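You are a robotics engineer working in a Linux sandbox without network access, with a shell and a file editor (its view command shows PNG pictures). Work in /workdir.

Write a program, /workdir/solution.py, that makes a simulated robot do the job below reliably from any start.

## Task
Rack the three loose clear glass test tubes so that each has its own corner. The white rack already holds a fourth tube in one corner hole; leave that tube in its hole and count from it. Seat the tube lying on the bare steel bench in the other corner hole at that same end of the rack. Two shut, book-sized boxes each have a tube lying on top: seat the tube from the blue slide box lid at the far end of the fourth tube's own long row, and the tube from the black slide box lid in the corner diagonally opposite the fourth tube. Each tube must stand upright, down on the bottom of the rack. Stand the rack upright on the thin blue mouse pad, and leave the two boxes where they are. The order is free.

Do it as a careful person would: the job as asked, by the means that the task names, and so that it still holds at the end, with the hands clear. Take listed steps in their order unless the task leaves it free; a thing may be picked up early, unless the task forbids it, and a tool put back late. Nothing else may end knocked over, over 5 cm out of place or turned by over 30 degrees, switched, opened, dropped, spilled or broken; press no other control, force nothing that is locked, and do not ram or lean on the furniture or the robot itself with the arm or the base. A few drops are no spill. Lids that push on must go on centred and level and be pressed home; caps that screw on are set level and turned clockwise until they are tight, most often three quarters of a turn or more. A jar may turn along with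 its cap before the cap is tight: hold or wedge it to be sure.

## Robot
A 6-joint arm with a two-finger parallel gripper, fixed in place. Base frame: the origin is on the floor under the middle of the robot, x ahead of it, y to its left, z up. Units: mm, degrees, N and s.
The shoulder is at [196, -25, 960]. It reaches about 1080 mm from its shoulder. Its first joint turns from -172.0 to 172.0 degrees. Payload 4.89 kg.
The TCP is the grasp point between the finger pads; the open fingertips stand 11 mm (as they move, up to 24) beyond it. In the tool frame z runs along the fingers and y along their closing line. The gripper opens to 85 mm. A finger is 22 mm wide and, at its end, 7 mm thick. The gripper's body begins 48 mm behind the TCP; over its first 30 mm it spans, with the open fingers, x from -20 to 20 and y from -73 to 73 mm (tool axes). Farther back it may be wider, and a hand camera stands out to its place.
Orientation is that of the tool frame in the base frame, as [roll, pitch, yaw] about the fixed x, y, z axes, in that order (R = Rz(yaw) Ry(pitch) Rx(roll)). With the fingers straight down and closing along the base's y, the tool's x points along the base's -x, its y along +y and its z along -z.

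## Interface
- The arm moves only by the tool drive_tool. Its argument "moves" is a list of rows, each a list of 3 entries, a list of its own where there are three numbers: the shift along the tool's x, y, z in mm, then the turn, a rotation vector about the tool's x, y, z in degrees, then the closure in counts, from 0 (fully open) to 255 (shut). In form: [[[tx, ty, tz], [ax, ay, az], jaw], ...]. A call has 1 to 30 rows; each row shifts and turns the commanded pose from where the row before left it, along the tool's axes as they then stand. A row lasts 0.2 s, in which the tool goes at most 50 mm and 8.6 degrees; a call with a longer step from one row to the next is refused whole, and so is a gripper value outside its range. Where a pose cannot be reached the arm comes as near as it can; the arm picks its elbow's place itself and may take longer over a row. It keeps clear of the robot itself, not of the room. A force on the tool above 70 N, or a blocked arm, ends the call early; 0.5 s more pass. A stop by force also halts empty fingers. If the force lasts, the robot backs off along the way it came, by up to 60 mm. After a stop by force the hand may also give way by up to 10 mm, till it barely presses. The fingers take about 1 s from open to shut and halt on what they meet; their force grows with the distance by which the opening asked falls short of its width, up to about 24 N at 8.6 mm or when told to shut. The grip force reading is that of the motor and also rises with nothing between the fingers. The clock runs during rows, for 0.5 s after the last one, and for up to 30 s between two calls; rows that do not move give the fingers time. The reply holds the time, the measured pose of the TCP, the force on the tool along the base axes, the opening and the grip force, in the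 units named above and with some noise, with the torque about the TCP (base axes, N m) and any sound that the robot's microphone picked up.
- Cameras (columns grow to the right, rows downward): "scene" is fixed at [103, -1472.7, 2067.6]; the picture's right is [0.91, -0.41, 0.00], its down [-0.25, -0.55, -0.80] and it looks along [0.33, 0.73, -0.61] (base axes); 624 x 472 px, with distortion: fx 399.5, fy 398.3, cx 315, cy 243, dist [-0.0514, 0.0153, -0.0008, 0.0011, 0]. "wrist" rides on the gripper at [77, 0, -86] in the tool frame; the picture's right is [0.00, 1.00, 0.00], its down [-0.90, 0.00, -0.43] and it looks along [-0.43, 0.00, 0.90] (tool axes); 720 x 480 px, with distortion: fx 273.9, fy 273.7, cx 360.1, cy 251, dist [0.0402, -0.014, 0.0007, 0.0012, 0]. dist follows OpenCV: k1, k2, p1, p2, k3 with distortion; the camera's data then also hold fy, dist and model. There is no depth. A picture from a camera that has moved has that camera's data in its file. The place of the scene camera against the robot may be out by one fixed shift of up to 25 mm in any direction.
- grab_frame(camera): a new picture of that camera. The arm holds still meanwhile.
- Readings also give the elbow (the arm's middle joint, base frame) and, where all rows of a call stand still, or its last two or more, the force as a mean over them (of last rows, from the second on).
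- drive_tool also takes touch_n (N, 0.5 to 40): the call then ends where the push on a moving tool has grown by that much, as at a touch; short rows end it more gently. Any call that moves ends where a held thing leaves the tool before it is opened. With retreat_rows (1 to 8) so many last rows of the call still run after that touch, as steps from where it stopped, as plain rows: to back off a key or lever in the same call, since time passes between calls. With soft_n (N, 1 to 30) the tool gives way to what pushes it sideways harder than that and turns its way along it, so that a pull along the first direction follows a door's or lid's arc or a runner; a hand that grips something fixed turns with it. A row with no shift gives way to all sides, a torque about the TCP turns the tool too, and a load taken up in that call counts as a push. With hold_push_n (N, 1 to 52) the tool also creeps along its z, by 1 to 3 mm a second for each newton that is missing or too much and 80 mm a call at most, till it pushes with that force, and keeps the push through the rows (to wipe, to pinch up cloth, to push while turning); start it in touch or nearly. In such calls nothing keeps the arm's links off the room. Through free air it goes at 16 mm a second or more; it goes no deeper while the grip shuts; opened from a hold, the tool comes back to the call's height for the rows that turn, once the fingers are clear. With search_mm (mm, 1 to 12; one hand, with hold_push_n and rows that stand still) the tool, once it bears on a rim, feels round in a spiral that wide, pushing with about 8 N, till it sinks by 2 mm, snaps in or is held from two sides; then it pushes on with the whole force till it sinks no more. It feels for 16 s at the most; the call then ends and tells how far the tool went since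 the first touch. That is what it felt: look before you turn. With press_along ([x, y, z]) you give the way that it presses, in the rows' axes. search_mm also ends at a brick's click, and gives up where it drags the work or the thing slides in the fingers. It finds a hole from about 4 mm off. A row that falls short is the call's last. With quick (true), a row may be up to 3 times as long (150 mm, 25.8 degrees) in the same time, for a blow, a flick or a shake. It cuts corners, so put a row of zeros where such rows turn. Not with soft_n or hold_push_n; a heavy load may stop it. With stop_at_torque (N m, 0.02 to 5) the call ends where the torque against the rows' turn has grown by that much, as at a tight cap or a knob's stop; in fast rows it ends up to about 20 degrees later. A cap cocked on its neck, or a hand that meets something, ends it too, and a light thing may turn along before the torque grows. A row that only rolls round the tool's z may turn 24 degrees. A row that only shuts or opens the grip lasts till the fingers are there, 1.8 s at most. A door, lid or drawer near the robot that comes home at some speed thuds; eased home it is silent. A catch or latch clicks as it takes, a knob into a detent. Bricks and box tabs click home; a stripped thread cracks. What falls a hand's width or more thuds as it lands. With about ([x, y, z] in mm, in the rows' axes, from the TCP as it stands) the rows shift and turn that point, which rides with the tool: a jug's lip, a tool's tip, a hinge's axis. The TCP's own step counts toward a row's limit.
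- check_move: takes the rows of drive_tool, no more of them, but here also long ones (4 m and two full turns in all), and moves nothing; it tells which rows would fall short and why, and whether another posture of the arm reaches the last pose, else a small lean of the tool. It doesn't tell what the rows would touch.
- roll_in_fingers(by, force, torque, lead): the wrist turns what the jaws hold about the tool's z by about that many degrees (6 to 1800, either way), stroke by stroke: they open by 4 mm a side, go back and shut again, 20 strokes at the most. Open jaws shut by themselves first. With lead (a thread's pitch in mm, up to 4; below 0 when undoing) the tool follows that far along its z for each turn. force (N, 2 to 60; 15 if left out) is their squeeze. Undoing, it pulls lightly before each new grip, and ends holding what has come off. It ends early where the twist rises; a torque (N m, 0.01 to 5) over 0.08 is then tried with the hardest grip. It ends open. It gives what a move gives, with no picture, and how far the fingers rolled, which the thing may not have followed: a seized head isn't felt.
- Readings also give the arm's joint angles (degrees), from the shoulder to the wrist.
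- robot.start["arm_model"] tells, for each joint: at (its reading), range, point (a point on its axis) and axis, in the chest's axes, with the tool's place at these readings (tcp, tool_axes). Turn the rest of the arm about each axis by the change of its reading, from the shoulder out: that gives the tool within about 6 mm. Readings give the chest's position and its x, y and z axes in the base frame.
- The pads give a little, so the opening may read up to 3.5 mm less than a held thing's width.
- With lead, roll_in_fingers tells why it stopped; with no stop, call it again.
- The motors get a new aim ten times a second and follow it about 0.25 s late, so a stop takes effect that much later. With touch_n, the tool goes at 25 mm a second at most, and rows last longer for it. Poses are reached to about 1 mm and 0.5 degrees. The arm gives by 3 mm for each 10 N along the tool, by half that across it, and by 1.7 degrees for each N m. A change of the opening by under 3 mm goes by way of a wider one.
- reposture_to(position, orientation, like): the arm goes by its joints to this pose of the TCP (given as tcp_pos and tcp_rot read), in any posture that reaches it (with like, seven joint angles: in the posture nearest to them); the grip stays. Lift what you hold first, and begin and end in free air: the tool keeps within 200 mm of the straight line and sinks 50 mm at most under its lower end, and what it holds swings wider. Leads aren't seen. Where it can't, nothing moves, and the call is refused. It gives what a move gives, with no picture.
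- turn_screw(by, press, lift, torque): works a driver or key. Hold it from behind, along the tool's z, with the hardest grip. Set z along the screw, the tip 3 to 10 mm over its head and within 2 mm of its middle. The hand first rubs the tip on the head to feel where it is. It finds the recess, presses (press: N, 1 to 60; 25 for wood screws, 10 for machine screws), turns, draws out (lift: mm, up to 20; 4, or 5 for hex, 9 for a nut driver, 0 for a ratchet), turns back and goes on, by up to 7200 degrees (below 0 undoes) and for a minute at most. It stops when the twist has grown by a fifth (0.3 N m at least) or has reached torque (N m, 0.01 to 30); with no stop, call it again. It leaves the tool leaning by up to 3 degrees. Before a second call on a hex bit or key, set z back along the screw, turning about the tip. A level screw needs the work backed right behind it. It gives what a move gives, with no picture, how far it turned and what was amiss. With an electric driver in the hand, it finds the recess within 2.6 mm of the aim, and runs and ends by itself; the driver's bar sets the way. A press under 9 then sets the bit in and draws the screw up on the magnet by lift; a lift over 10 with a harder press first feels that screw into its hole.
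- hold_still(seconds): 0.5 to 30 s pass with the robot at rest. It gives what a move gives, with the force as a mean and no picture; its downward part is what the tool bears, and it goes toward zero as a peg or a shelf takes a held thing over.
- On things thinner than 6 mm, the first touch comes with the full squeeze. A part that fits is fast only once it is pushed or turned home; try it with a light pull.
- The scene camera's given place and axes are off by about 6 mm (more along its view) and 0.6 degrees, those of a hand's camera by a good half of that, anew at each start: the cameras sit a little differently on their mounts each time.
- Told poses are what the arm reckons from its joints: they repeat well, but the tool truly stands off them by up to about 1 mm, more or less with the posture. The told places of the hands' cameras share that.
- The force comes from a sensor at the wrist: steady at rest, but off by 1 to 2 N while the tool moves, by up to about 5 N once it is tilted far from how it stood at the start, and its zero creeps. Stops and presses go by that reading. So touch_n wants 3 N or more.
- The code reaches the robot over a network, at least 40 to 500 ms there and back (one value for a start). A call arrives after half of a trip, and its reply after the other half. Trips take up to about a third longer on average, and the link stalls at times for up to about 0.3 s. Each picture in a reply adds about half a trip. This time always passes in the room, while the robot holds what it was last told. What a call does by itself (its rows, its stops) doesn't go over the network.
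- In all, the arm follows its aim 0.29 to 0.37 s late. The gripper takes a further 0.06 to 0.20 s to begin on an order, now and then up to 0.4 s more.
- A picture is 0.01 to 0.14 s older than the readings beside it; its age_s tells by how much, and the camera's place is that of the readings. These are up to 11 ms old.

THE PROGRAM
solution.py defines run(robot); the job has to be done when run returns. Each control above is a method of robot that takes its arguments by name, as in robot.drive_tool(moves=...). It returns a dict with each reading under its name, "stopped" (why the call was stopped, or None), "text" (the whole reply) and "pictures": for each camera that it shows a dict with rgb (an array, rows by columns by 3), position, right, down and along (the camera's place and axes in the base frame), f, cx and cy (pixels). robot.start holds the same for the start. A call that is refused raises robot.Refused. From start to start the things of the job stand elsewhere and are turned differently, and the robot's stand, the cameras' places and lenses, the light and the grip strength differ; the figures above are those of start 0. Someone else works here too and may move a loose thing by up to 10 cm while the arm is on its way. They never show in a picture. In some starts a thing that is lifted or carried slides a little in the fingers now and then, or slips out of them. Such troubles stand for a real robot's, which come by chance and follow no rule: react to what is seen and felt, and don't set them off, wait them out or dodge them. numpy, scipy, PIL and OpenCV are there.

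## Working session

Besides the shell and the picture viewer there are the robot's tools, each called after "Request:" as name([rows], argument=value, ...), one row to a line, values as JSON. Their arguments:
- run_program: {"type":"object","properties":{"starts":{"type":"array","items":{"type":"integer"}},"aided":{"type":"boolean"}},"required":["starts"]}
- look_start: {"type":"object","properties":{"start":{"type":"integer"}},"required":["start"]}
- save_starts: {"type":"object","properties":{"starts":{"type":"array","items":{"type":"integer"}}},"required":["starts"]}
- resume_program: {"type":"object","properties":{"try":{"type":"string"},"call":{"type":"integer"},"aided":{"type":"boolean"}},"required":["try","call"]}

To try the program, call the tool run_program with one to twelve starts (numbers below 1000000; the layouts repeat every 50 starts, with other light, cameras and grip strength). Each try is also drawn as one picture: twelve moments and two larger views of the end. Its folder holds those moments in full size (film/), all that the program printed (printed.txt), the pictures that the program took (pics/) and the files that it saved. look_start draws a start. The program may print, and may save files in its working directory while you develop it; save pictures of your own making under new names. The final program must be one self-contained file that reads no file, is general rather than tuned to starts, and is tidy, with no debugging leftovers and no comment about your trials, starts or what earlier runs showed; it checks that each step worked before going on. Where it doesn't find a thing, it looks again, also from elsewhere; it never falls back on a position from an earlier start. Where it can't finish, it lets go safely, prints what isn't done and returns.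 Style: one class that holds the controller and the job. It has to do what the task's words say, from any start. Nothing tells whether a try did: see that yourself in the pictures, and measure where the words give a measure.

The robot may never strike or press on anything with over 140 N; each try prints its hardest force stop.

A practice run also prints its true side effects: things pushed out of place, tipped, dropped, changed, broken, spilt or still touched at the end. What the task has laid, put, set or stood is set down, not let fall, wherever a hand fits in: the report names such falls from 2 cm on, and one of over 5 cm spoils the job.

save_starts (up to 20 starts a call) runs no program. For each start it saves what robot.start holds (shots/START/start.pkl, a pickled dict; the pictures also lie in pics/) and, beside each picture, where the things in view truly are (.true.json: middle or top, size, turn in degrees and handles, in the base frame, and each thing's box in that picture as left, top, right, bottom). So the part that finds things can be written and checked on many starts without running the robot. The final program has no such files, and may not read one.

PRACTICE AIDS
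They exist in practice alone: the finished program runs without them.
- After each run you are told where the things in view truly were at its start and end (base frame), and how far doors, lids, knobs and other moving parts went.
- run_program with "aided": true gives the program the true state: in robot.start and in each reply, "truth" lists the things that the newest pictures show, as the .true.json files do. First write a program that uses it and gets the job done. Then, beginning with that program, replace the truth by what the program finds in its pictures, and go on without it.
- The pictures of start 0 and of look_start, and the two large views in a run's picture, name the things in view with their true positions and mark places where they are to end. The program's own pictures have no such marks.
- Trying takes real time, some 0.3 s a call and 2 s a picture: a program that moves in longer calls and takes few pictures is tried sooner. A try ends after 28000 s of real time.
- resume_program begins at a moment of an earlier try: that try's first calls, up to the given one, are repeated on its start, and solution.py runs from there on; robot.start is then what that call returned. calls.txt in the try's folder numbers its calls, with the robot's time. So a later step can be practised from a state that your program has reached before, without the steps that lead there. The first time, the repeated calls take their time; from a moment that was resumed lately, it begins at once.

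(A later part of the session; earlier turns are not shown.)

View /workdir/dev/b.png

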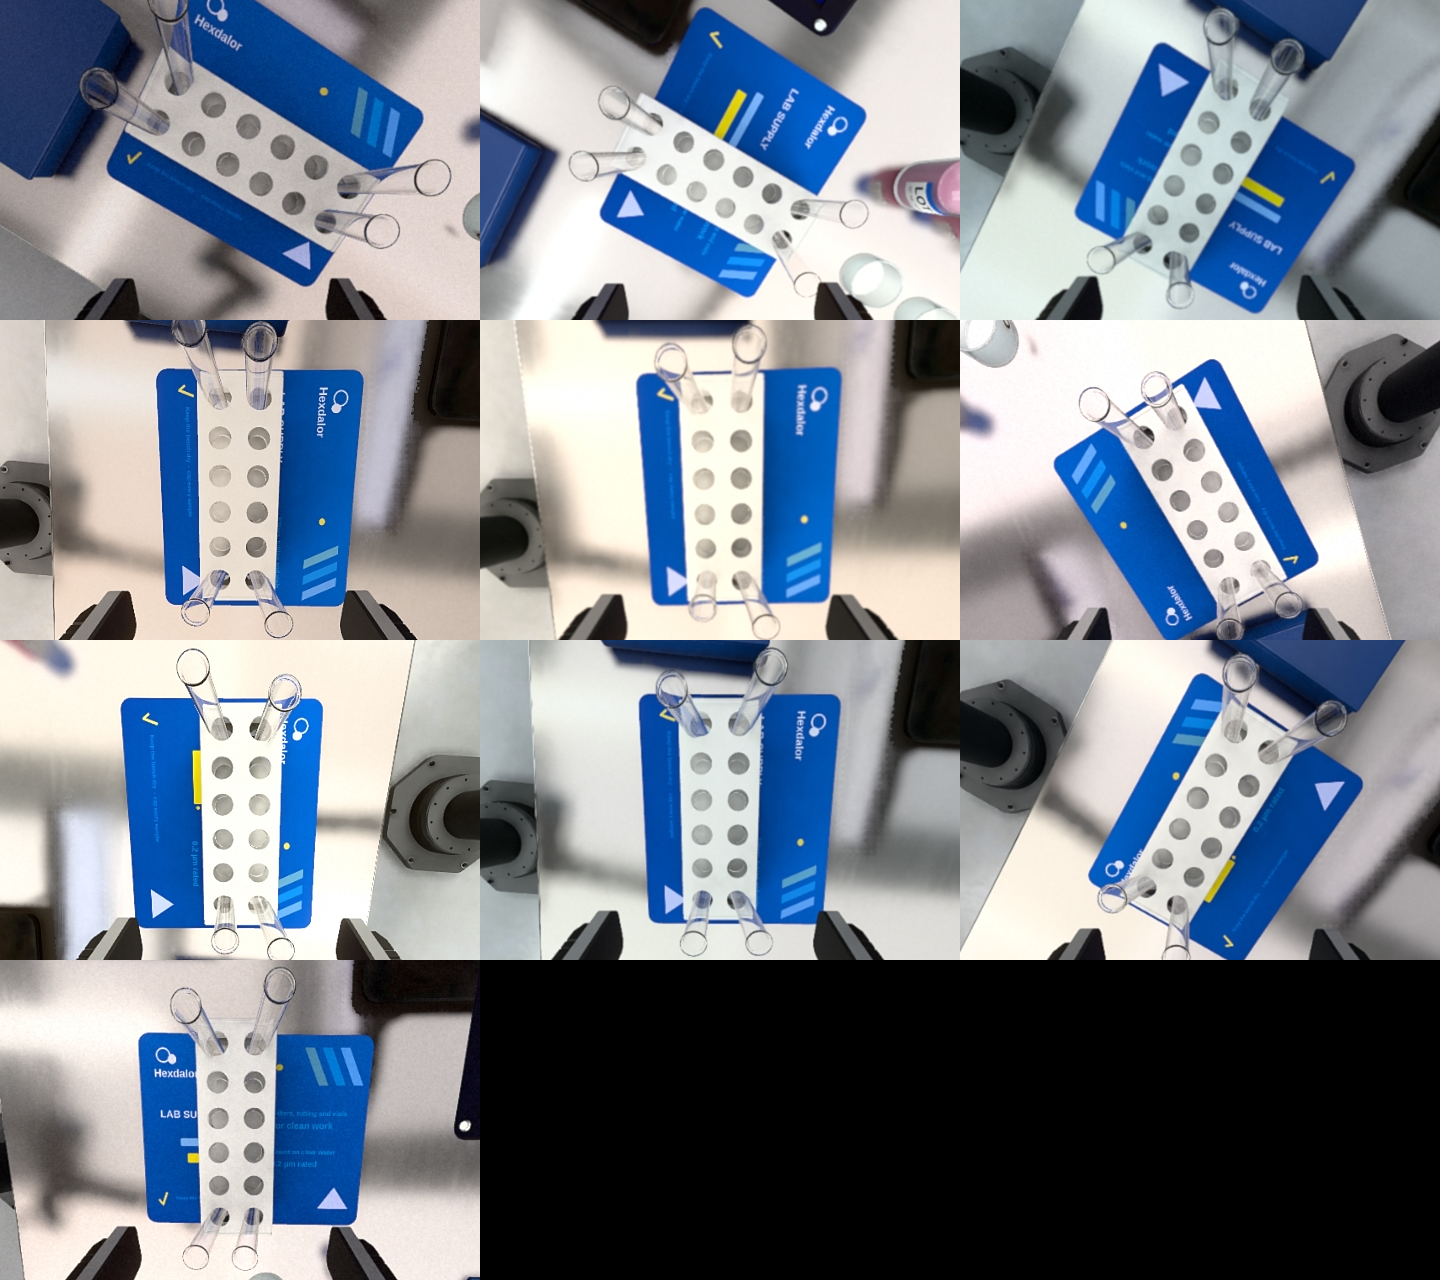

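Request:
run_program(starts=[150,252,353,454,555,656,757,833,938,1013,1115,1226], aided=false)

```text
start 150: the program ran to its end; ended at 516 s after 233 calls; force stops 0; side effects: none; picture: runs/023_start150/film.png
truly, at the start (base frame, mm): test tube middle [496.0, -386.0, 858.0], turned -144.0 degrees; rack top [482.0, -677.0, 854.0], turned 154.0 degrees; tube stand middle [1329.0, 252.0, 1210.0], turned -147.0 degrees; test tube middle [786.0, -260.0, 893.0], turned -134.0 degrees; rack top [361.0, -581.0, 854.0], turned 154.0 degrees; test tube middle [211.0, -787.0, 893.0], turned -59.0 degrees; rack top [347.0, -610.0, 854.0], turned 154.0 degrees; test tube rack middle [421.0, -629.0, 887.0], turned 154.0 degrees; mouse pad middle [699.0, -477.0, 851.0], turned -130.0 degrees; test tube middle [501.0, -646.0, 929.0], turned 42.0 degrees; slide box lid middle [233.0, -799.0, 881.0], turned -45.0 degrees; slide box middle [233.0, -799.0, 864.0], turned -45.0 degrees
truly, at the end (base frame, mm): test tube middle [621.0, -507.0, 932.0], turned 94.0 degrees; rack top [623.0, -512.0, 857.0], turned 50.0 degrees; tube stand middle [1329.0, 252.0, 1210.0], turned -147.0 degrees; test tube middle [742.0, -416.0, 932.0], turned 146.0 degrees; rack top [745.0, -418.0, 857.0], turned 50.0 degrees; test tube middle [716.0, -393.0, 932.0], turned 139.0 degrees; rack top [721.0, -397.0, 857.0], turned 50.0 degrees; test tube rack middle [684.0, -465.0, 890.0], turned 50.0 degrees; mouse pad middle [699.0, -477.0, 851.0], turned -130.0 degrees; test tube middle [649.0, -539.0, 932.0], turned -63.0 degrees
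truly, parts that move: monitor menu button slides from 0 (shut) to 1 (open) mm: -0 at the start, -0 to -0 on the way, -0 at the end; monitor power button slides from 0 (shut) to 1 (open) mm: -0 at the start, -0 to -0 on the way, -0 at the end; monitor brighter button slides from 0 (shut) to 1 (open) mm: -0 at the start, -0 to -0 on the way, -0 at the end; monitor dimmer button slides from 0 (shut) to 1 (open) mm: -0 at the start, -0 to -0 on the way, -0 at the end; monitor auto adjust button slides from 0 (shut) to 1 (open) mm: -0 at the start, -0 to -0 on the way, -0 at the end; monitor screen turns from -5 (shut) to 21 (open) degrees: 9 at the start, 9 to 9 on the way, 9 at the end; dial turns from 0 (shut) to 355 (open) degrees: 0 at the start, 0 to 0 on the way, 0 at the end
Done: the rack is on the pad, a tube in each corner.

start 252: the program ran to its end; ended at 463 s after 215 calls; force stops 0; side effects: none; picture: runs/023_start252/film.png
truly, at the start (base frame, mm): test tube middle [591.0, -284.0, 858.0], turned 31.0 degrees; rack top [360.0, -608.0, 854.0], turned 45.0 degrees; tube stand middle [1372.0, 169.0, 1210.0], turned -127.0 degrees; test tube middle [852.0, -199.0, 892.0], turned 170.0 degrees; rack top [489.0, -524.0, 854.0], turned 45.0 degrees; test tube middle [177.0, -734.0, 893.0], turned -90.0 degrees; rack top [466.0, -501.0, 854.0], turned 45.0 degrees; test tube rack middle [424.0, -566.0, 887.0], turned 45.0 degrees; mouse pad middle [664.0, -441.0, 851.0], turned -130.0 degrees; test tube middle [384.0, -636.0, 929.0], turned -67.0 degrees; slide box lid middle [198.0, -764.0, 881.0], turned -45.0 degrees; slide box middle [198.0, -764.0, 864.0], turned -45.0 degrees
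truly, at the end (base frame, mm): test tube middle [585.0, -469.0, 932.0], turned 118.0 degrees; rack top [588.0, -475.0, 857.0], turned 50.0 degrees; tube stand middle [1372.0, 169.0, 1210.0], turned -127.0 degrees; test tube middle [708.0, -375.0, 932.0], turned 82.0 degrees; rack top [709.0, -379.0, 857.0], turned 50.0 degrees; test tube middle [679.0, -358.0, 931.0], turned -175.0 degrees; rack top [685.0, -359.0, 857.0], turned 50.0 degrees; test tube rack middle [649.0, -427.0, 890.0], turned 50.0 degrees; mouse pad middle [664.0, -441.0, 851.0], turned -130.0 degrees; test tube middle [614.0, -501.0, 932.0], turned -62.0 degrees; monitor brighter button middle [796.0, -621.0, 1041.0], slid to -0.0 (shut 0.0, open 1.0); monitor dimmer button middle [794.0, -619.0, 1025.0], slid to -0.0 (shut 0.0, open 1.0); monitor power button middle [789.0, -611.0, 965.0], slid to -0.0 (shut 0.0, open 1.0); sample cup middle [552.0, -665.0, 868.0], turned -138.0 degrees; bottle cap middle [644.0, -742.0, 957.0], turned -143.0 degrees; slide box lid middle [799.0, -205.0, 881.0], turned -135.0 degrees
truly, parts that move: monitor screen turns from -5 (shut) to 21 (open) degrees: 9 at the start, 9 to 9 on the way, 9 at the end; monitor brighter button slides from 0 (shut) to 1 (open) mm: -0 at the start, -0 to -0 on the way, -0 at the end; monitor dimmer button slides from 0 (shut) to 1 (open) mm: -0 at the start, -0 to -0 on the way, -0 at the end; monitor auto adjust button slides from 0 (shut) to 1 (open) mm: -0 at the start, -0 to -0 on the way, -0 at the end; monitor power button slides from 0 (shut) to 1 (open) mm: -0 at the start, -0 to -0 on the way, -0 at the end; monitor menu button slides from 0 (shut) to 1 (open) mm: -0 at the start, -0 to -0 on the way, -0 at the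 end; lift clamp knob turns from 0 (shut) to 90 (open) degrees: 0 at the start, 0 to 0 on the way, 0 at the end; sample lift slides from 0 (shut) to 35 (open) mm: -0 at the start, -0 to -0 on the way, -0 at the end
Done: the rack is on the pad, a tube in each corner.

start 353: the program ran to its end; ended at 518 s after 214 calls; force stops 0; side effects: none; picture: runs/023_start353/film.png
truly, at the start (base frame, mm): test tube middle [542.0, -377.0, 858.0], turned -121.0 degrees; rack top [386.0, -684.0, 854.0], turned 93.0 degrees; tube stand middle [1534.0, 41.0, 1210.0], turned -139.0 degrees; test tube middle [827.0, -284.0, 893.0], turned -168.0 degrees; rack top [409.0, -532.0, 854.0], turned 93.0 degrees; test tube middle [284.0, -783.0, 893.0], turned 143.0 degrees; rack top [377.0, -534.0, 854.0], turned 93.0 degrees; test tube rack middle [398.0, -608.0, 887.0], turned 93.0 degrees; mouse pad middle [699.0, -477.0, 851.0], turned -130.0 degrees; slide box lid middle [834.0, -240.0, 881.0], turned -135.0 degrees; slide box middle [834.0, -240.0, 864.0], turned -135.0 degrees
truly, at the end (base frame, mm): test tube middle [615.0, -511.0, 931.0], turned 161.0 degrees; rack top [621.0, -512.0, 857.0], turned 50.0 degrees; test tube middle [742.0, -414.0, 932.0], turned 79.0 degrees; test tube middle [714.0, -394.0, 932.0], turned 134.0 degrees; rack top [719.0, -397.0, 857.0], turned 50.0 degrees; test tube rack middle [682.0, -465.0, 890.0], turned 50.0 degrees; mouse pad middle [699.0, -477.0, 851.0], turned -130.0 degrees; test tube middle [648.0, -539.0, 932.0], turned -62.0 degrees; monitor brighter button middle [832.0, -656.0, 1041.0], slid to -0.0 (shut 0.0, open 1.0)
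truly, parts that move: monitor screen turns from -5 (shut) to 21 (open) degrees: 9 at the start, 9 to 9 on the way, 9 at the end; monitor brighter button slides from 0 (shut) to 1 (open) mm: -0 at the start, -0 to -0 on the way, -0 at the end; monitor dimmer button slides from 0 (shut) to 1 (open) mm: -0 at the start, -0 to -0 on the way, -0 at the end; monitor auto adjust button slides from 0 (shut) to 1 (open) mm: -0 at the start, -0 to -0 on the way, -0 at the end; monitor power button slides from 0 (shut) to 1 (open) mm: -0 at the start, -0 to -0 on the way, -0 at the end; monitor menu button slides from 0 (shut) to 1 (open) mm: -0 at the start, -0 to -0 on the way, -0 at the end; lift clamp knob turns from 0 (shut) to 90 (open) degrees: 0 at the start, 0 to 0 on the way, 0 at the end; dial turns from 0 (shut) to 355 (open) degrees: 0 at the start, 0 to 0 on the way, 0 at the end
Done: the rack is on the pad, a tube in each corner.

start 454: the program ran to its end; ended at 564 s after 270 calls; force stops 0; side effects: none; picture: runs/023_start454/film.png
truly, at the start (base frame, mm): test tube middle [578.0, -299.0, 858.0], turned -131.0 degrees; rack top [421.0, -599.0, 854.0], turned 77.0 degrees; tube stand middle [1561.0, 140.0, 1210.0], turned -135.0 degrees; test tube middle [873.0, -233.0, 893.0], turned -67.0 degrees; rack top [487.0, -459.0, 854.0], turned 77.0 degrees; test tube middle [229.0, -771.0, 893.0], turned -96.0 degrees; rack top [456.0, -452.0, 854.0], turned 77.0 degrees; test tube rack middle [454.0, -529.0, 887.0], turned 77.0 degrees; mouse pad middle [734.0, -441.0, 851.0], turned -130.0 degrees; test tube middle [457.0, -610.0, 929.0], turned -35.0 degrees; slide box lid middle [870.0, -205.0, 881.0], turned -135.0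 degrees; slide box middle [870.0, -205.0, 864.0], turned -135.0 degrees
truly, at the end (base frame, mm): test tube middle [659.0, -472.0, 932.0], turned 47.0 degrees; rack top [658.0, -475.0, 857.0], turned 50.0 degrees; tube stand middle [1561.0, 140.0, 1210.0], turned -135.0 degrees; test tube middle [785.0, -381.0, 931.0], turned -13.0 degrees; test tube middle [756.0, -357.0, 932.0], turned 27.0 degrees; rack top [756.0, -360.0, 857.0], turned 50.0 degrees; test tube rack middle [719.0, -428.0, 890.0], turned 50.0 degrees; mouse pad middle [734.0, -441.0, 851.0], turned -130.0 degrees; test tube middle [688.0, -497.0, 932.0], turned -5.0 degrees
truly, parts that move: monitor screen turns from -5 (shut) to 21 (open) degrees: 9 at the start, 9 to 9 on the way, 9 at the end; monitor brighter button slides from 0 (shut) to 1 (open) mm: -0 at the start, -0 to -0 on the way, -0 at the end; monitor dimmer button slides from 0 (shut) to 1 (open) mm: -0 at the start, -0 to -0 on the way, -0 at the end; monitor power button slides from 0 (shut) to 1 (open) mm: -0 at the start, -0 to -0 on the way, -0 at the end; monitor menu button slides from 0 (shut) to 1 (open) mm: -0 at the start, -0 to -0 on the way, -0 at the end; monitor auto adjust button slides from 0 (shut) to 1 (open) mm: -0 at the start, -0 to -0 on the way, -0 at the end; dial turns from 0 (shut) to 355 (open) degrees: 0 at the start, 0 to 0 on the way, 0 at the end
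Done: the rack is on the pad, a tube in each corner.

start 555: the program ran to its end; ended at 453 s after 212 calls; force stops 0; side effects: none; picture: runs/023_start555/film.png
truly, at the start (base frame, mm): test tube middle [582.0, -350.0, 858.0], turned -160.0 degrees; tube stand middle [1448.0, 33.0, 1210.0], turned -109.0 degrees; test tube middle [793.0, -238.0, 893.0], turned -137.0 degrees; rack top [489.0, -594.0, 854.0], turned 45.0 degrees; test tube middle [213.0, -746.0, 892.0], turned -47.0 degrees; rack top [466.0, -572.0, 854.0], turned 45.0 degrees; test tube rack middle [424.0, -636.0, 887.0], turned 45.0 degrees; mouse pad middle [664.0, -512.0, 851.0], turned -130.0 degrees
truly, at the end (base frame, mm): test tube middle [582.0, -542.0, 932.0], turned 148.0 degrees; rack top [587.0, -546.0, 857.0], turned 49.0 degrees; tube stand middle [1448.0, 33.0, 1210.0], turned -109.0 degrees; test tube middle [711.0, -458.0, 932.0], turned -68.0 degrees; rack top [710.0, -453.0, 857.0], turned 49.0 degrees; test tube middle [688.0, -433.0, 931.0], turned -31.0 degrees; rack top [686.0, -432.0, 857.0], turned 49.0 degrees; test tube rack middle [648.0, -499.0, 890.0], turned 49.0 degrees; mouse pad middle [664.0, -512.0, 851.0], turned -130.0 degrees; test tube middle [612.0, -573.0, 932.0], turned -63.0 degrees
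truly, parts that move: monitor screen turns from -5 (shut) to 21 (open) degrees: 9 at the start, 9 to 9 on the way, 9 at the end; monitor brighter button slides from 0 (shut) to 1 (open) mm: -0 at the start, -0 to -0 on the way, -0 at the end; monitor dimmer button slides from 0 (shut) to 1 (open) mm: -0 at the start, -0 to -0 on the way, -0 at the end; monitor auto adjust button slides from 0 (shut) to 1 (open) mm: -0 at the start, -0 to -0 on the way, -0 at the end; monitor power button slides from 0 (shut) to 1 (open) mm: -0 at the start, -0 to -0 on the way, -0 at the end; monitor menu button slides from 0 (shut) to 1 (open) mm: -0 at the start, -0 to -0 on the way, -0 at the end; lift clamp knob turns from 0 (shut) to 90 (open) degrees: 0 at the start, 0 to 0 on the way, 0 at the end; sample lift slides from 0 (shut) to 35 (open) mm: -0 at the start, -0 to -0 on the way, -0 at the end
Done: the rack is on the pad, a tube in each corner.

start 656: the program ran to its end; ended at 532 s after 216 calls; force stops 0; side effects: none; picture: runs/023_start656/film.png
truly, at the start (base frame, mm): test tube middle [501.0, -409.0, 858.0], turned 70.0 degrees; rack top [427.0, -713.0, 854.0], turned 137.0 degrees; tube stand middle [1525.0, 104.0, 1210.0], turned -135.0 degrees; test tube middle [791.0, -218.0, 892.0], turned 10.0 degrees; rack top [338.0, -587.0, 854.0], turned 137.0 degrees; test tube middle [214.0, -763.0, 893.0], turned 5.0 degrees; test tube rack middle [383.0, -650.0, 887.0], turned 137.0 degrees; mouse pad middle [699.0, -477.0, 851.0], turned -130.0 degrees; slide box lid middle [834.0, -240.0, 881.0], turned -135.0 degrees; slide box middle [834.0, -240.0, 864.0], turned -135.0 degrees; test tube middle [455.0, -688.0, 929.0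], turned 25.0 degrees
truly, at the end (base frame, mm): test tube middle [619.0, -506.0, 931.0], turned 102.0 degrees; rack top [621.0, -511.0, 857.0], turned 50.0 degrees; tube stand middle [1525.0, 104.0, 1210.0], turned -135.0 degrees; test tube middle [739.0, -415.0, 932.0], turned 149.0 degrees; test tube middle [714.0, -392.0, 932.0], turned 132.0 degrees; rack top [718.0, -396.0, 857.0], turned 50.0 degrees; test tube rack middle [682.0, -464.0, 890.0], turned 50.0 degrees; mouse pad middle [699.0, -477.0, 851.0], turned -130.0 degrees; test tube middle [648.0, -538.0, 932.0], turned -63.0 degrees
truly, parts that move: monitor power button slides from 0 (shut) to 1 (open) mm: -0 at the start, -0 to -0 on the way, -0 at the end; monitor screen turns from -5 (shut) to 21 (open) degrees: 9 at the start, 9 to 9 on the way, 9 at the end; monitor brighter button slides from 0 (shut) to 1 (open) mm: -0 at the start, -0 to -0 on the way, -0 at the end; monitor dimmer button slides from 0 (shut) to 1 (open) mm: -0 at the start, -0 to -0 on the way, -0 at the end; monitor auto adjust button slides from 0 (shut) to 1 (open) mm: -0 at the start, -0 to -0 on the way, -0 at the end; monitor menu button slides from 0 (shut) to 1 (open) mm: -0 at the start, -0 to -0 on the way, -0 at the end; lift clamp knob turns from 0 (shut) to 90 (open) degrees: 0 at the start, 0 to 0 on the way, 0 at the end; dial turns from 0 (shut) to 355 (open) degrees: 0 at the start, 0 to 0 on the way, 0 at the end
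Done: the rack is on the pad, a tube in each corner.

start 757: the program ran to its end; ended at 553 s after 239 calls; force stops 0; side effects: none; picture: runs/023_start757/film.png
truly, at the start (base frame, mm): test tube middle [553.0, -331.0, 858.0], turned 25.0 degrees; rack top [341.0, -694.0, 854.0], turned 88.0 degrees; tube stand middle [1533.0, 23.0, 1210.0], turned -138.0 degrees; test tube middle [815.0, -288.0, 893.0], turned -136.0 degrees; rack top [378.0, -545.0, 854.0], turned 88.0 degrees; test tube middle [200.0, -824.0, 893.0], turned -132.0 degrees; rack top [346.0, -543.0, 854.0], turned 88.0 degrees; test tube rack middle [359.0, -619.0, 887.0], turned 88.0 degrees; mouse pad middle [664.0, -512.0, 851.0], turned -130.0 degrees; test tube middle [378.0, -699.0, 929.0], turned -24.0 degrees; sample cup middle [552.0, -735.0, 868.0], turned -138.0 degrees; sample cup middle [481.0, -792.0, 868.0], turned -121.0 degrees
truly, at the end (base frame, mm): test tube middle [582.0, -547.0, 931.0], turned 145.0 degrees; rack top [588.0, -549.0, 857.0], turned 50.0 degrees; tube stand middle [1533.0, 23.0, 1210.0], turned -138.0 degrees; test tube middle [705.0, -453.0, 931.0], turned 178.0 degrees; rack top [709.0, -453.0, 857.0], turned 50.0 degrees; test tube middle [680.0, -429.0, 931.0], turned 124.0 degrees; rack top [685.0, -433.0, 857.0], turned 50.0 degrees; test tube rack middle [649.0, -501.0, 890.0], turned 50.0 degrees; mouse pad middle [664.0, -512.0, 851.0], turned -130.0 degrees; test tube middle [614.0, -575.0, 932.0], turned -61.0 degrees; slide box lid middle [799.0, -276.0, 881.0], turned -135.0 degrees; slide box middle [799.0, -276.0, 864.0], turned -135.0 degrees; monitor brighter button middle [796.0, -691.0, 1041.0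], slid to -0.0 (shut 0.0, open 1.0)
truly, parts that move: monitor screen turns from -5 (shut) to 21 (open) degrees: 9 at the start, 9 to 9 on the way, 9 at the end; monitor brighter button slides from 0 (shut) to 1 (open) mm: -0 at the start, -0 to -0 on the way, -0 at the end; monitor dimmer button slides from 0 (shut) to 1 (open) mm: -0 at the start, -0 to -0 on the way, -0 at the end; monitor auto adjust button slides from 0 (shut) to 1 (open) mm: -0 at the start, -0 to -0 on the way, -0 at the end; monitor power button slides from 0 (shut) to 1 (open) mm: -0 at the start, -0 to -0 on the way, -0 at the end; monitor menu button slides from 0 (shut) to 1 (open) mm: -0 at the start, -0 to -0 on the way, -0 at the end; lift clamp knob turns from 0 (shut) to 90 (open) degrees: 0 at the start, 0 to 0 on the way, 0 at the end; sample lift slides from 0 (shut) to 35 (open) mm: -0 at the start, -0 to -0 on the way, -0 at the end
Done: the rack is on the pad, a tube in each corner.

start 833: the program ran to its end; ended at 490 s after 217 calls; force stops 0; side effects: none; picture: runs/023_start833/film.png
truly, at the start (base frame, mm): test tube middle [514.0, -402.0, 858.0], turned 48.0 degrees; rack top [430.0, -608.0, 854.0], turned 45.0 degrees; tube stand middle [1467.0, 163.0, 1210.0], turned -108.0 degrees; test tube middle [878.0, -249.0, 893.0], turned -139.0 degrees; rack top [560.0, -524.0, 854.0], turned 45.0 degrees; test tube middle [238.0, -808.0, 892.0], turned -19.0 degrees; rack top [537.0, -501.0, 854.0], turned 45.0 degrees; test tube rack middle [495.0, -566.0, 887.0], turned 45.0 degrees; mouse pad middle [792.0, -574.0, 851.0], turned -135.0 degrees; test tube middle [454.0, -636.0, 929.0], turned -67.0 degrees; slide box lid middle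 [269.0, -764.0, 881.0], turned -45.0 degrees; slide box middle [269.0, -764.0, 864.0], turned -45.0 degrees; sample cup middle [552.0, -721.0, 868.0], turned -121.0 degrees; sample cup middle [622.0, -665.0, 868.0], turned -138.0 degrees; sample cup middle [499.0, -795.0, 868.0], turned -144.0 degrees
truly, at the end (base frame, mm): test tube middle [689.0, -571.0, 931.0], turned 102.0 degrees; rack top [691.0, -577.0, 857.0], turned 45.0 degrees; tube stand middle [1467.0, 163.0, 1210.0], turned -108.0 degrees; test tube middle [818.0, -491.0, 932.0], turned 114.0 degrees; rack top [820.0, -493.0, 857.0], turned 45.0 degrees; test tube middle [793.0, -468.0, 932.0], turned 149.0 degrees; rack top [798.0, -471.0, 857.0], turned 45.0 degrees; test tube rack middle [756.0, -535.0, 890.0], turned 45.0 degrees; mouse pad middle [792.0, -574.0, 851.0], turned -135.0 degrees; test tube middle [715.0, -606.0, 932.0], turned -67.0 degrees; sample cup middle [622.0, -665.0, 868.0], turned -138.0 degrees
truly, parts that move: monitor auto adjust button slides from 0 (shut) to 1 (open) mm: -0 at the start, -0 to -0 on the way, -0 at the end; monitor menu button slides from 0 (shut) to 1 (open) mm: -0 at the start, -0 to -0 on the way, -0 at the end; monitor power button slides from 0 (shut) to 1 (open) mm: -0 at the start, -0 to -0 on the way, -0 at the end; monitor brighter button slides from 0 (shut) to 1 (open) mm: -0 at the start, -0 to -0 on the way, -0 at the end; monitor dimmer button slides from 0 (shut) to 1 (open) mm: -0 at the start, -0 to -0 on the way, -0 at the end; monitor screen turns from -5 (shut) to 21 (open) degrees: 9 at the start, 9 to 9 on the way, 9 at the end; lift clamp knob turns from 0 (shut) to 90 (open) degrees: 0 at the start, 0 to 0 on the way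, 0 at the end; sample lift slides from 0 (shut) to 35 (open) mm: -0 at the start, -0 to -0 on the way, -0 at the end
Done: the rack is on the pad, a tube in each corner.

start 938: the program ran to its end; ended at 558 s after 240 calls; force stops 0; side effects: none; picture: runs/023_start938/film.png
truly, at the start (base frame, mm): test tube middle [590.0, -318.0, 858.0], turned -138.0 degrees; rack top [529.0, -638.0, 854.0], turned -157.0 degrees; tube stand middle [1351.0, 159.0, 1210.0], turned -154.0 degrees; test tube middle [762.0, -289.0, 892.0], turned -39.0 degrees; rack top [378.0, -667.0, 854.0], turned -157.0 degrees; test tube middle [267.0, -772.0, 893.0], turned -54.0 degrees; rack top [390.0, -696.0, 854.0], turned -157.0 degrees; test tube rack middle [453.0, -653.0, 887.0], turned -157.0 degrees; mouse pad middle [747.0, -601.0, 851.0], turned 143.0 degrees; slide box lid middle [234.0, -799.0, 881.0], turned -45.0 degrees; slide box middle [234.0, -799.0, 864.0], turned -45.0 degrees
truly, at the end (base frame, mm): test tube middle [652.0, -628.0, 932.0], turned 147.0 degrees; rack top [658.0, -629.0, 857.0], turned 53.0 degrees; tube stand middle [1351.0, 159.0, 1210.0], turned -154.0 degrees; test tube middle [780.0, -529.0, 931.0], turned -15.0 degrees; rack top [775.0, -529.0, 857.0], turned 53.0 degrees; test tube middle [750.0, -506.0, 932.0], turned -7.0 degrees; rack top [750.0, -509.0, 857.0], turned 53.0 degrees; test tube rack middle [717.0, -579.0, 890.0], turned 53.0 degrees; mouse pad middle [747.0, -601.0, 851.0], turned 143.0 degrees; test tube middle [686.0, -654.0, 932.0], turned -60.0 degrees; sample cup middle [587.0, -700.0, 868.0], turned -138.0 degrees
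truly, parts that move: monitor screen turns from -5 (shut) to 21 (open) degrees: 9 at the start, 9 to 9 on the way, 9 at the end; monitor dimmer button slides from 0 (shut) to 1 (open) mm: -0 at the start, -0 to -0 on the way, -0 at the end; monitor power button slides from 0 (shut) to 1 (open) mm: -0 at the start, -0 to -0 on the way, -0 at the end; monitor menu button slides from 0 (shut) to 1 (open) mm: -0 at the start, -0 to -0 on the way, -0 at the end; monitor auto adjust button slides from 0 (shut) to 1 (open) mm: -0 at the start, -0 to -0 on the way, -0 at the end; monitor brighter button slides from 0 (shut) to 1 (open) mm: -0 at the start, -0 to -0 on the way, -0 at the end; dial turns from 0 (shut) to 355 (open) degrees: 0 at the start, 0 to 0 on the way, 0 at the end
Done: the rack is on the pad, a tube in each corner.

start 1013: the program ran to its end; ended at 543 s after 214 calls; force stops 0; side effects: none; picture: runs/023_start1013/film.png
truly, at the start (base frame, mm): test tube middle [639.0, -377.0, 858.0], turned -151.0 degrees; rack top [379.0, -708.0, 854.0], turned 56.0 degrees; tube stand middle [1433.0, 130.0, 1210.0], turned -160.0 degrees; test tube middle [883.0, -222.0, 893.0], turned 174.0 degrees; rack top [490.0, -601.0, 854.0], turned 56.0 degrees; test tube middle [264.0, -803.0, 893.0], turned 66.0 degrees; rack top [463.0, -583.0, 854.0], turned 56.0 degrees; test tube rack middle [434.0, -655.0, 887.0], turned 56.0 degrees; mouse pad middle [734.0, -512.0, 851.0], turned -130.0 degrees
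truly, at the end (base frame, mm): test tube middle [660.0, -546.0, 932.0], turned -39.0 degrees; rack top [658.0, -546.0, 857.0], turned 50.0 degrees; tube stand middle [1433.0, 130.0, 1210.0], turned -160.0 degrees; test tube middle [784.0, -452.0, 932.0], turned -32.0 degrees; rack top [779.0, -451.0, 857.0], turned 50.0 degrees; test tube middle [756.0, -428.0, 932.0], turned 18.0 degrees; rack top [755.0, -430.0, 857.0], turned 50.0 degrees; test tube rack middle [719.0, -498.0, 890.0], turned 50.0 degrees; mouse pad middle [734.0, -512.0, 851.0], turned -130.0 degrees; test tube middle [684.0, -572.0, 932.0], turned -62.0 degrees
truly, parts that move: monitor brighter button slides from 0 (shut) to 1 (open) mm: -0 at the start, -0 to -0 on the way, -0 at the end; monitor dimmer button slides from 0 (shut) to 1 (open) mm: -0 at the start, -0 to -0 on the way, -0 at the end; monitor auto adjust button slides from 0 (shut) to 1 (open) mm: -0 at the start, -0 to -0 on the way, -0 at the end; monitor power button slides from 0 (shut) to 1 (open) mm: -0 at the start, -0 to -0 on the way, -0 at the end; monitor screen turns from -5 (shut) to 21 (open) degrees: 9 at the start, 9 to 9 on the way, 9 at the end; monitor menu button slides from 0 (shut) to 1 (open) mm: -0 at the start, -0 to -0 on the way, -0 at the end; lift clamp knob turns from 0 (shut) to 90 (open) degrees: 0 at the start, 0 to 0 on the way, 0 at the end; sample lift slides from 0 (shut) to 35 (open) mm: -0 at the start, -0 to -0 on the way, -0 at the end
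Done: the rack is on the pad, a tube in each corner.

start 1115: the program ran to its end; ended at 436 s after 209 calls; force stops 0; side effects: none; picture: runs/023_start1115/film.png
truly, at the start (base frame, mm): test tube middle [649.0, -349.0, 858.0], turned -97.0 degrees; rack top [539.0, -646.0, 854.0], turned -173.0 degrees; tube stand middle [1578.0, 80.0, 1210.0], turned -119.0 degrees; test tube middle [846.0, -303.0, 893.0], turned 139.0 degrees; rack top [385.0, -631.0, 854.0], turned -173.0 degrees; test tube middle [283.0, -751.0, 893.0], turned -171.0 degrees; rack top [389.0, -663.0, 854.0], turned -173.0 degrees; test tube rack middle [462.0, -638.0, 887.0], turned -173.0 degrees; mouse pad middle [755.0, -556.0, 851.0], turned 45.0 degrees; slide box lid middle [304.0, -799.0, 881.0], turned -45.0 degrees
truly, at the end (base frame, mm): test tube middle [680.0, -581.0, 932.0], turned -10.0 degrees; rack top [677.0, -581.0, 857.0], turned 45.0 degrees; tube stand middle [1578.0, 80.0, 1210.0], turned -119.0 degrees; test tube middle [805.0, -493.0, 932.0], turned 108.0 degrees; rack top [806.0, -497.0, 857.0], turned 45.0 degrees; test tube middle [777.0, -472.0, 931.0], turned 178.0 degrees; rack top [783.0, -474.0, 857.0], turned 45.0 degrees; test tube rack middle [741.0, -539.0, 890.0], turned 45.0 degrees; mouse pad middle [755.0, -556.0, 851.0], turned 45.0 degrees; test tube middle [701.0, -610.0, 932.0], turned -67.0 degrees
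truly, parts that move: monitor brighter button slides from 0 (shut) to 1 (open) mm: -0 at the start, -0 to -0 on the way, -0 at the end; monitor dimmer button slides from 0 (shut) to 1 (open) mm: -0 at the start, -0 to -0 on the way, -0 at the end; monitor power button slides from 0 (shut) to 1 (open) mm: -0 at the start, -0 to -0 on the way, -0 at the end; monitor menu button slides from 0 (shut) to 1 (open) mm: -0 at the start, -0 to -0 on the way, -0 at the end; monitor auto adjust button slides from 0 (shut) to 1 (open) mm: -0 at the start, -0 to -0 on the way, -0 at the end; monitor screen turns from -5 (shut) to 21 (open) degrees: 9 at the start, 9 to 9 on the way, 9 at the end; dial turns from 0 (shut) to 355 (open) degrees: 0 at the start, 0 to 0 on the way, 0 at the end
Done: the rack is on the pad, a tube in each corner.

start 1226: the program ran to its end; ended at 508 s after 246 calls; force stops 0; side effects: none; picture: runs/023_start1226/film.png
truly, at the start (base frame, mm): test tube middle [564.0, -423.0, 858.0], turned -150.0 degrees; rack top [514.0, -727.0, 854.0], turned -153.0 degrees; tube stand middle [1525.0, 33.0, 1210.0], turned -135.0 degrees; test tube middle [817.0, -353.0, 893.0], turned 114.0 degrees; test tube middle [286.0, -869.0, 893.0], turned -21.0 degrees; rack top [379.0, -794.0, 854.0], turned -153.0 degrees; test tube rack middle [439.0, -746.0, 887.0], turned -153.0 degrees; mouse pad middle [690.0, -566.0, 851.0], turned -134.0 degrees; slide box lid middle [834.0, -311.0, 881.0], turned -135.0 degrees; slide box middle [834.0, -311.0, 864.0], turned -135.0 degrees
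truly, at the end (base frame, mm): test tube middle [606.0, -593.0, 931.0], turned 133.0 degrees; rack top [611.0, -596.0, 857.0], turned 47.0 degrees; tube stand middle [1525.0, 33.0, 1210.0], turned -135.0 degrees; test tube middle [734.0, -507.0, 932.0], turned 128.0 degrees; rack top [738.0, -508.0, 857.0], turned 47.0 degrees; test tube middle [708.0, -485.0, 931.0], turned 172.0 degrees; rack top [714.0, -486.0, 857.0], turned 47.0 degrees; test tube rack middle [674.0, -552.0, 890.0], turned 47.0 degrees; mouse pad middle [690.0, -566.0, 851.0], turned -134.0 degrees; test tube middle [636.0, -624.0, 932.0], turned -65.0 degrees
truly, parts that move: monitor brighter button slides from 0 (shut) to 1 (open) mm: -0 at the start, -0 to -0 on the way, -0 at the end; monitor dimmer button slides from 0 (shut) to 1 (open) mm: -0 at the start, -0 to -0 on the way, -0 at the end; monitor menu button slides from 0 (shut) to 1 (open) mm: -0 at the start, -0 to -0 on the way, -0 at the end; monitor power button slides from 0 (shut) to 1 (open) mm: -0 at the start, -0 to -0 on the way, -0 at the end; monitor screen turns from -5 (shut) to 21 (open) degrees: 9 at the start, 9 to 9 on the way, 9 at the end; monitor auto adjust button slides from 0 (shut) to 1 (open) mm: -0 at the start, -0 to -0 on the way, -0 at the end; lift clamp knob turns from 0 (shut) to 90 (open) degrees: 0 at the start, 0 to 0 on the way, 0 at the end; dial turns from 0 (shut) to 355 (open) degrees: 0 at the start, 0 to 0 on the way, 0 at the end
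Done: the rack is on the pad, a tube in each corner.
```

```bash
cd /workdir && cmp solution.py keep/final_v2.py && echo same && wc -l solution.py && python3 -c "import ast;ast.parse(open('solution.py').read());print('parses')" && grep -nE "open\(|pickle|truth|imwrite|\.save\(|start ?[0-9]+" solution.py; ls; cat dev/verify.py; ls -d */ ; ls tries 2>/dev/null | tail -40
```

```text
same
1389 solution.py
parses
__pycache__
dev
keep
pics
runs
shots
solution.py
src
start0
import numpy as np
# start: bench, blue, black, fourth (x,y,z); rack (x,y,z,yaw); pad (x,y,yaw)
D={40:([590,-478,932],[711,-387,931],[684,-358,932],[614,-503,932],[649,-429,890,50],[664,-441,-130]),
41:([702,-563,931],[832,-473,932],[808,-449,931],[733,-592,932],[771,-520,890,47],[786,-534,137]),
42:([568,-452,931],[698,-368,932],[672,-346,931],[599,-482,932],[635,-415,890,46],[648,-430,136]),
43:([619,-506,932],[742,-414,932],[718,-390,932],[649,-537,932],[684,-463,890,49],[699,-477,-130]),
44:([611,-516,932],[735,-431,932],[708,-408,931],[633,-546,931],[673,-475,890,46],[686,-488,-134]),
45:([560,-517,932],[674,-415,932],[645,-393,932],[586,-542,932],[614,-466,890,55],[628,-476,-125]),
46:([569,-560,932],[691,-471,932],[668,-446,932],[597,-592,932],[633,-519,890,49],[649,-532,49]),
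47:([620,-512,932],[750,-417,932],[714,-394,931],[650,-538,932],[684,-464,890,50],[699,-477,-130]),
48:([590,-476,931],[725,-397,931],[693,-370,932],[616,-510,932],[656,-439,890,46],[672,-454,45]),
49:([593,-539,932],[731,-455,932],[697,-430,931],[617,-564,931],[662,-498,890,46],[677,-510,-45])}
def R(a): c,s=np.cos(np.radians(a)),np.sin(np.radians(a));return np.array([[c,-s],[s,c]])
for n,(*T,r,p) in D.items():
    L=[(np.array(t[:2])-r[:2])@R(r[3]) for t in T];e,w=np.sign(L[3])
    want=np.array([(e,-w),(-e,w),(-e,-w),(e,w)])*[75.75,16.1]
    off=np.linalg.norm(L-want,axis=1)
    feet=np.array([r[:2]+R(r[3])@[96*i,34*j] for i in(-1,1) for j in(-1,1)])
    m=([128,107]-np.abs((feet-p[:2])@R(p[2]))).min()
    print(n,'off own corner hole',off.round(1),'foot over rack floor',[t[2]-75-856.5 for t in T],'pad margin',round(m))
__pycache__/
dev/
keep/
pics/
runs/
shots/
src/
start0/
```

```bash
cd /workdir && ls -lt runs | head -30; d=$(ls -dt runs/*/ | head -1); ls $d; cat $d/printed.txt | tail
```

```text
total 400
drwxr-xr-x 4 agent agent 4096 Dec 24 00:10 023_start1013
drwxr-xr-x 4 agent agent 4096 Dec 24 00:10 023_start1226
drwxr-xr-x 4 agent agent 4096 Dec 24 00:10 023_start938
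drwxr-xr-x 4 agent agent 4096 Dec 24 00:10 023_start656
drwxr-xr-x 4 agent agent 4096 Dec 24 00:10 023_start454
drwxr-xr-x 4 agent agent 4096 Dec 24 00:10 023_start757
drwxr-xr-x 4 agent agent 4096 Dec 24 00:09 023_start555
drwxr-xr-x 4 agent agent 4096 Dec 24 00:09 023_start833
drwxr-xr-x 4 agent agent 4096 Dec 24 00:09 023_start353
drwxr-xr-x 4 agent agent 4096 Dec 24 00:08 023_start150
drwxr-xr-x 4 agent agent 4096 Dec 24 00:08 023_start1115
drwxr-xr-x 4 agent agent 4096 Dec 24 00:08 023_start252
drwxr-xr-x 4 agent agent 4096 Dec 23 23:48 022_start47
drwxr-xr-x 4 agent agent 4096 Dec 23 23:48 022_start41
drwxr-xr-x 4 agent agent 4096 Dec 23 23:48 022_start46
drwxr-xr-x 4 agent agent 4096 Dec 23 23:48 022_start45
drwxr-xr-x 4 agent agent 4096 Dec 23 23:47 022_start48
drwxr-xr-x 4 agent agent 4096 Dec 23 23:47 022_start40
drwxr-xr-x 4 agent agent 4096 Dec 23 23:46 022_start49
drwxr-xr-x 4 agent agent 4096 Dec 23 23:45 022_start44
drwxr-xr-x 4 agent agent 4096 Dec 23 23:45 022_start43
drwxr-xr-x 4 agent agent 4096 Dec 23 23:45 022_start42
drwxr-xr-x 4 agent agent 4096 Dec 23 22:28 021_start38
drwxr-xr-x 4 agent agent 4096 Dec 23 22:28 021_start33
drwxr-xr-x 4 agent agent 4096 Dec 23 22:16 020_start8
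drwxr-xr-x 4 agent agent 4096 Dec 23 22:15 020_start38
drwxr-xr-x 4 agent agent 4096 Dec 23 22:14 020_start33
drwxr-xr-x 4 agent agent 4096 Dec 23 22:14 020_start24
drwxr-xr-x 4 agent agent 4096 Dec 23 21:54 019_start38
calls.txt
film
film.png
pics
printed.txt
solution.py
Done: the rack is on the pad, a tube in each corner.
```

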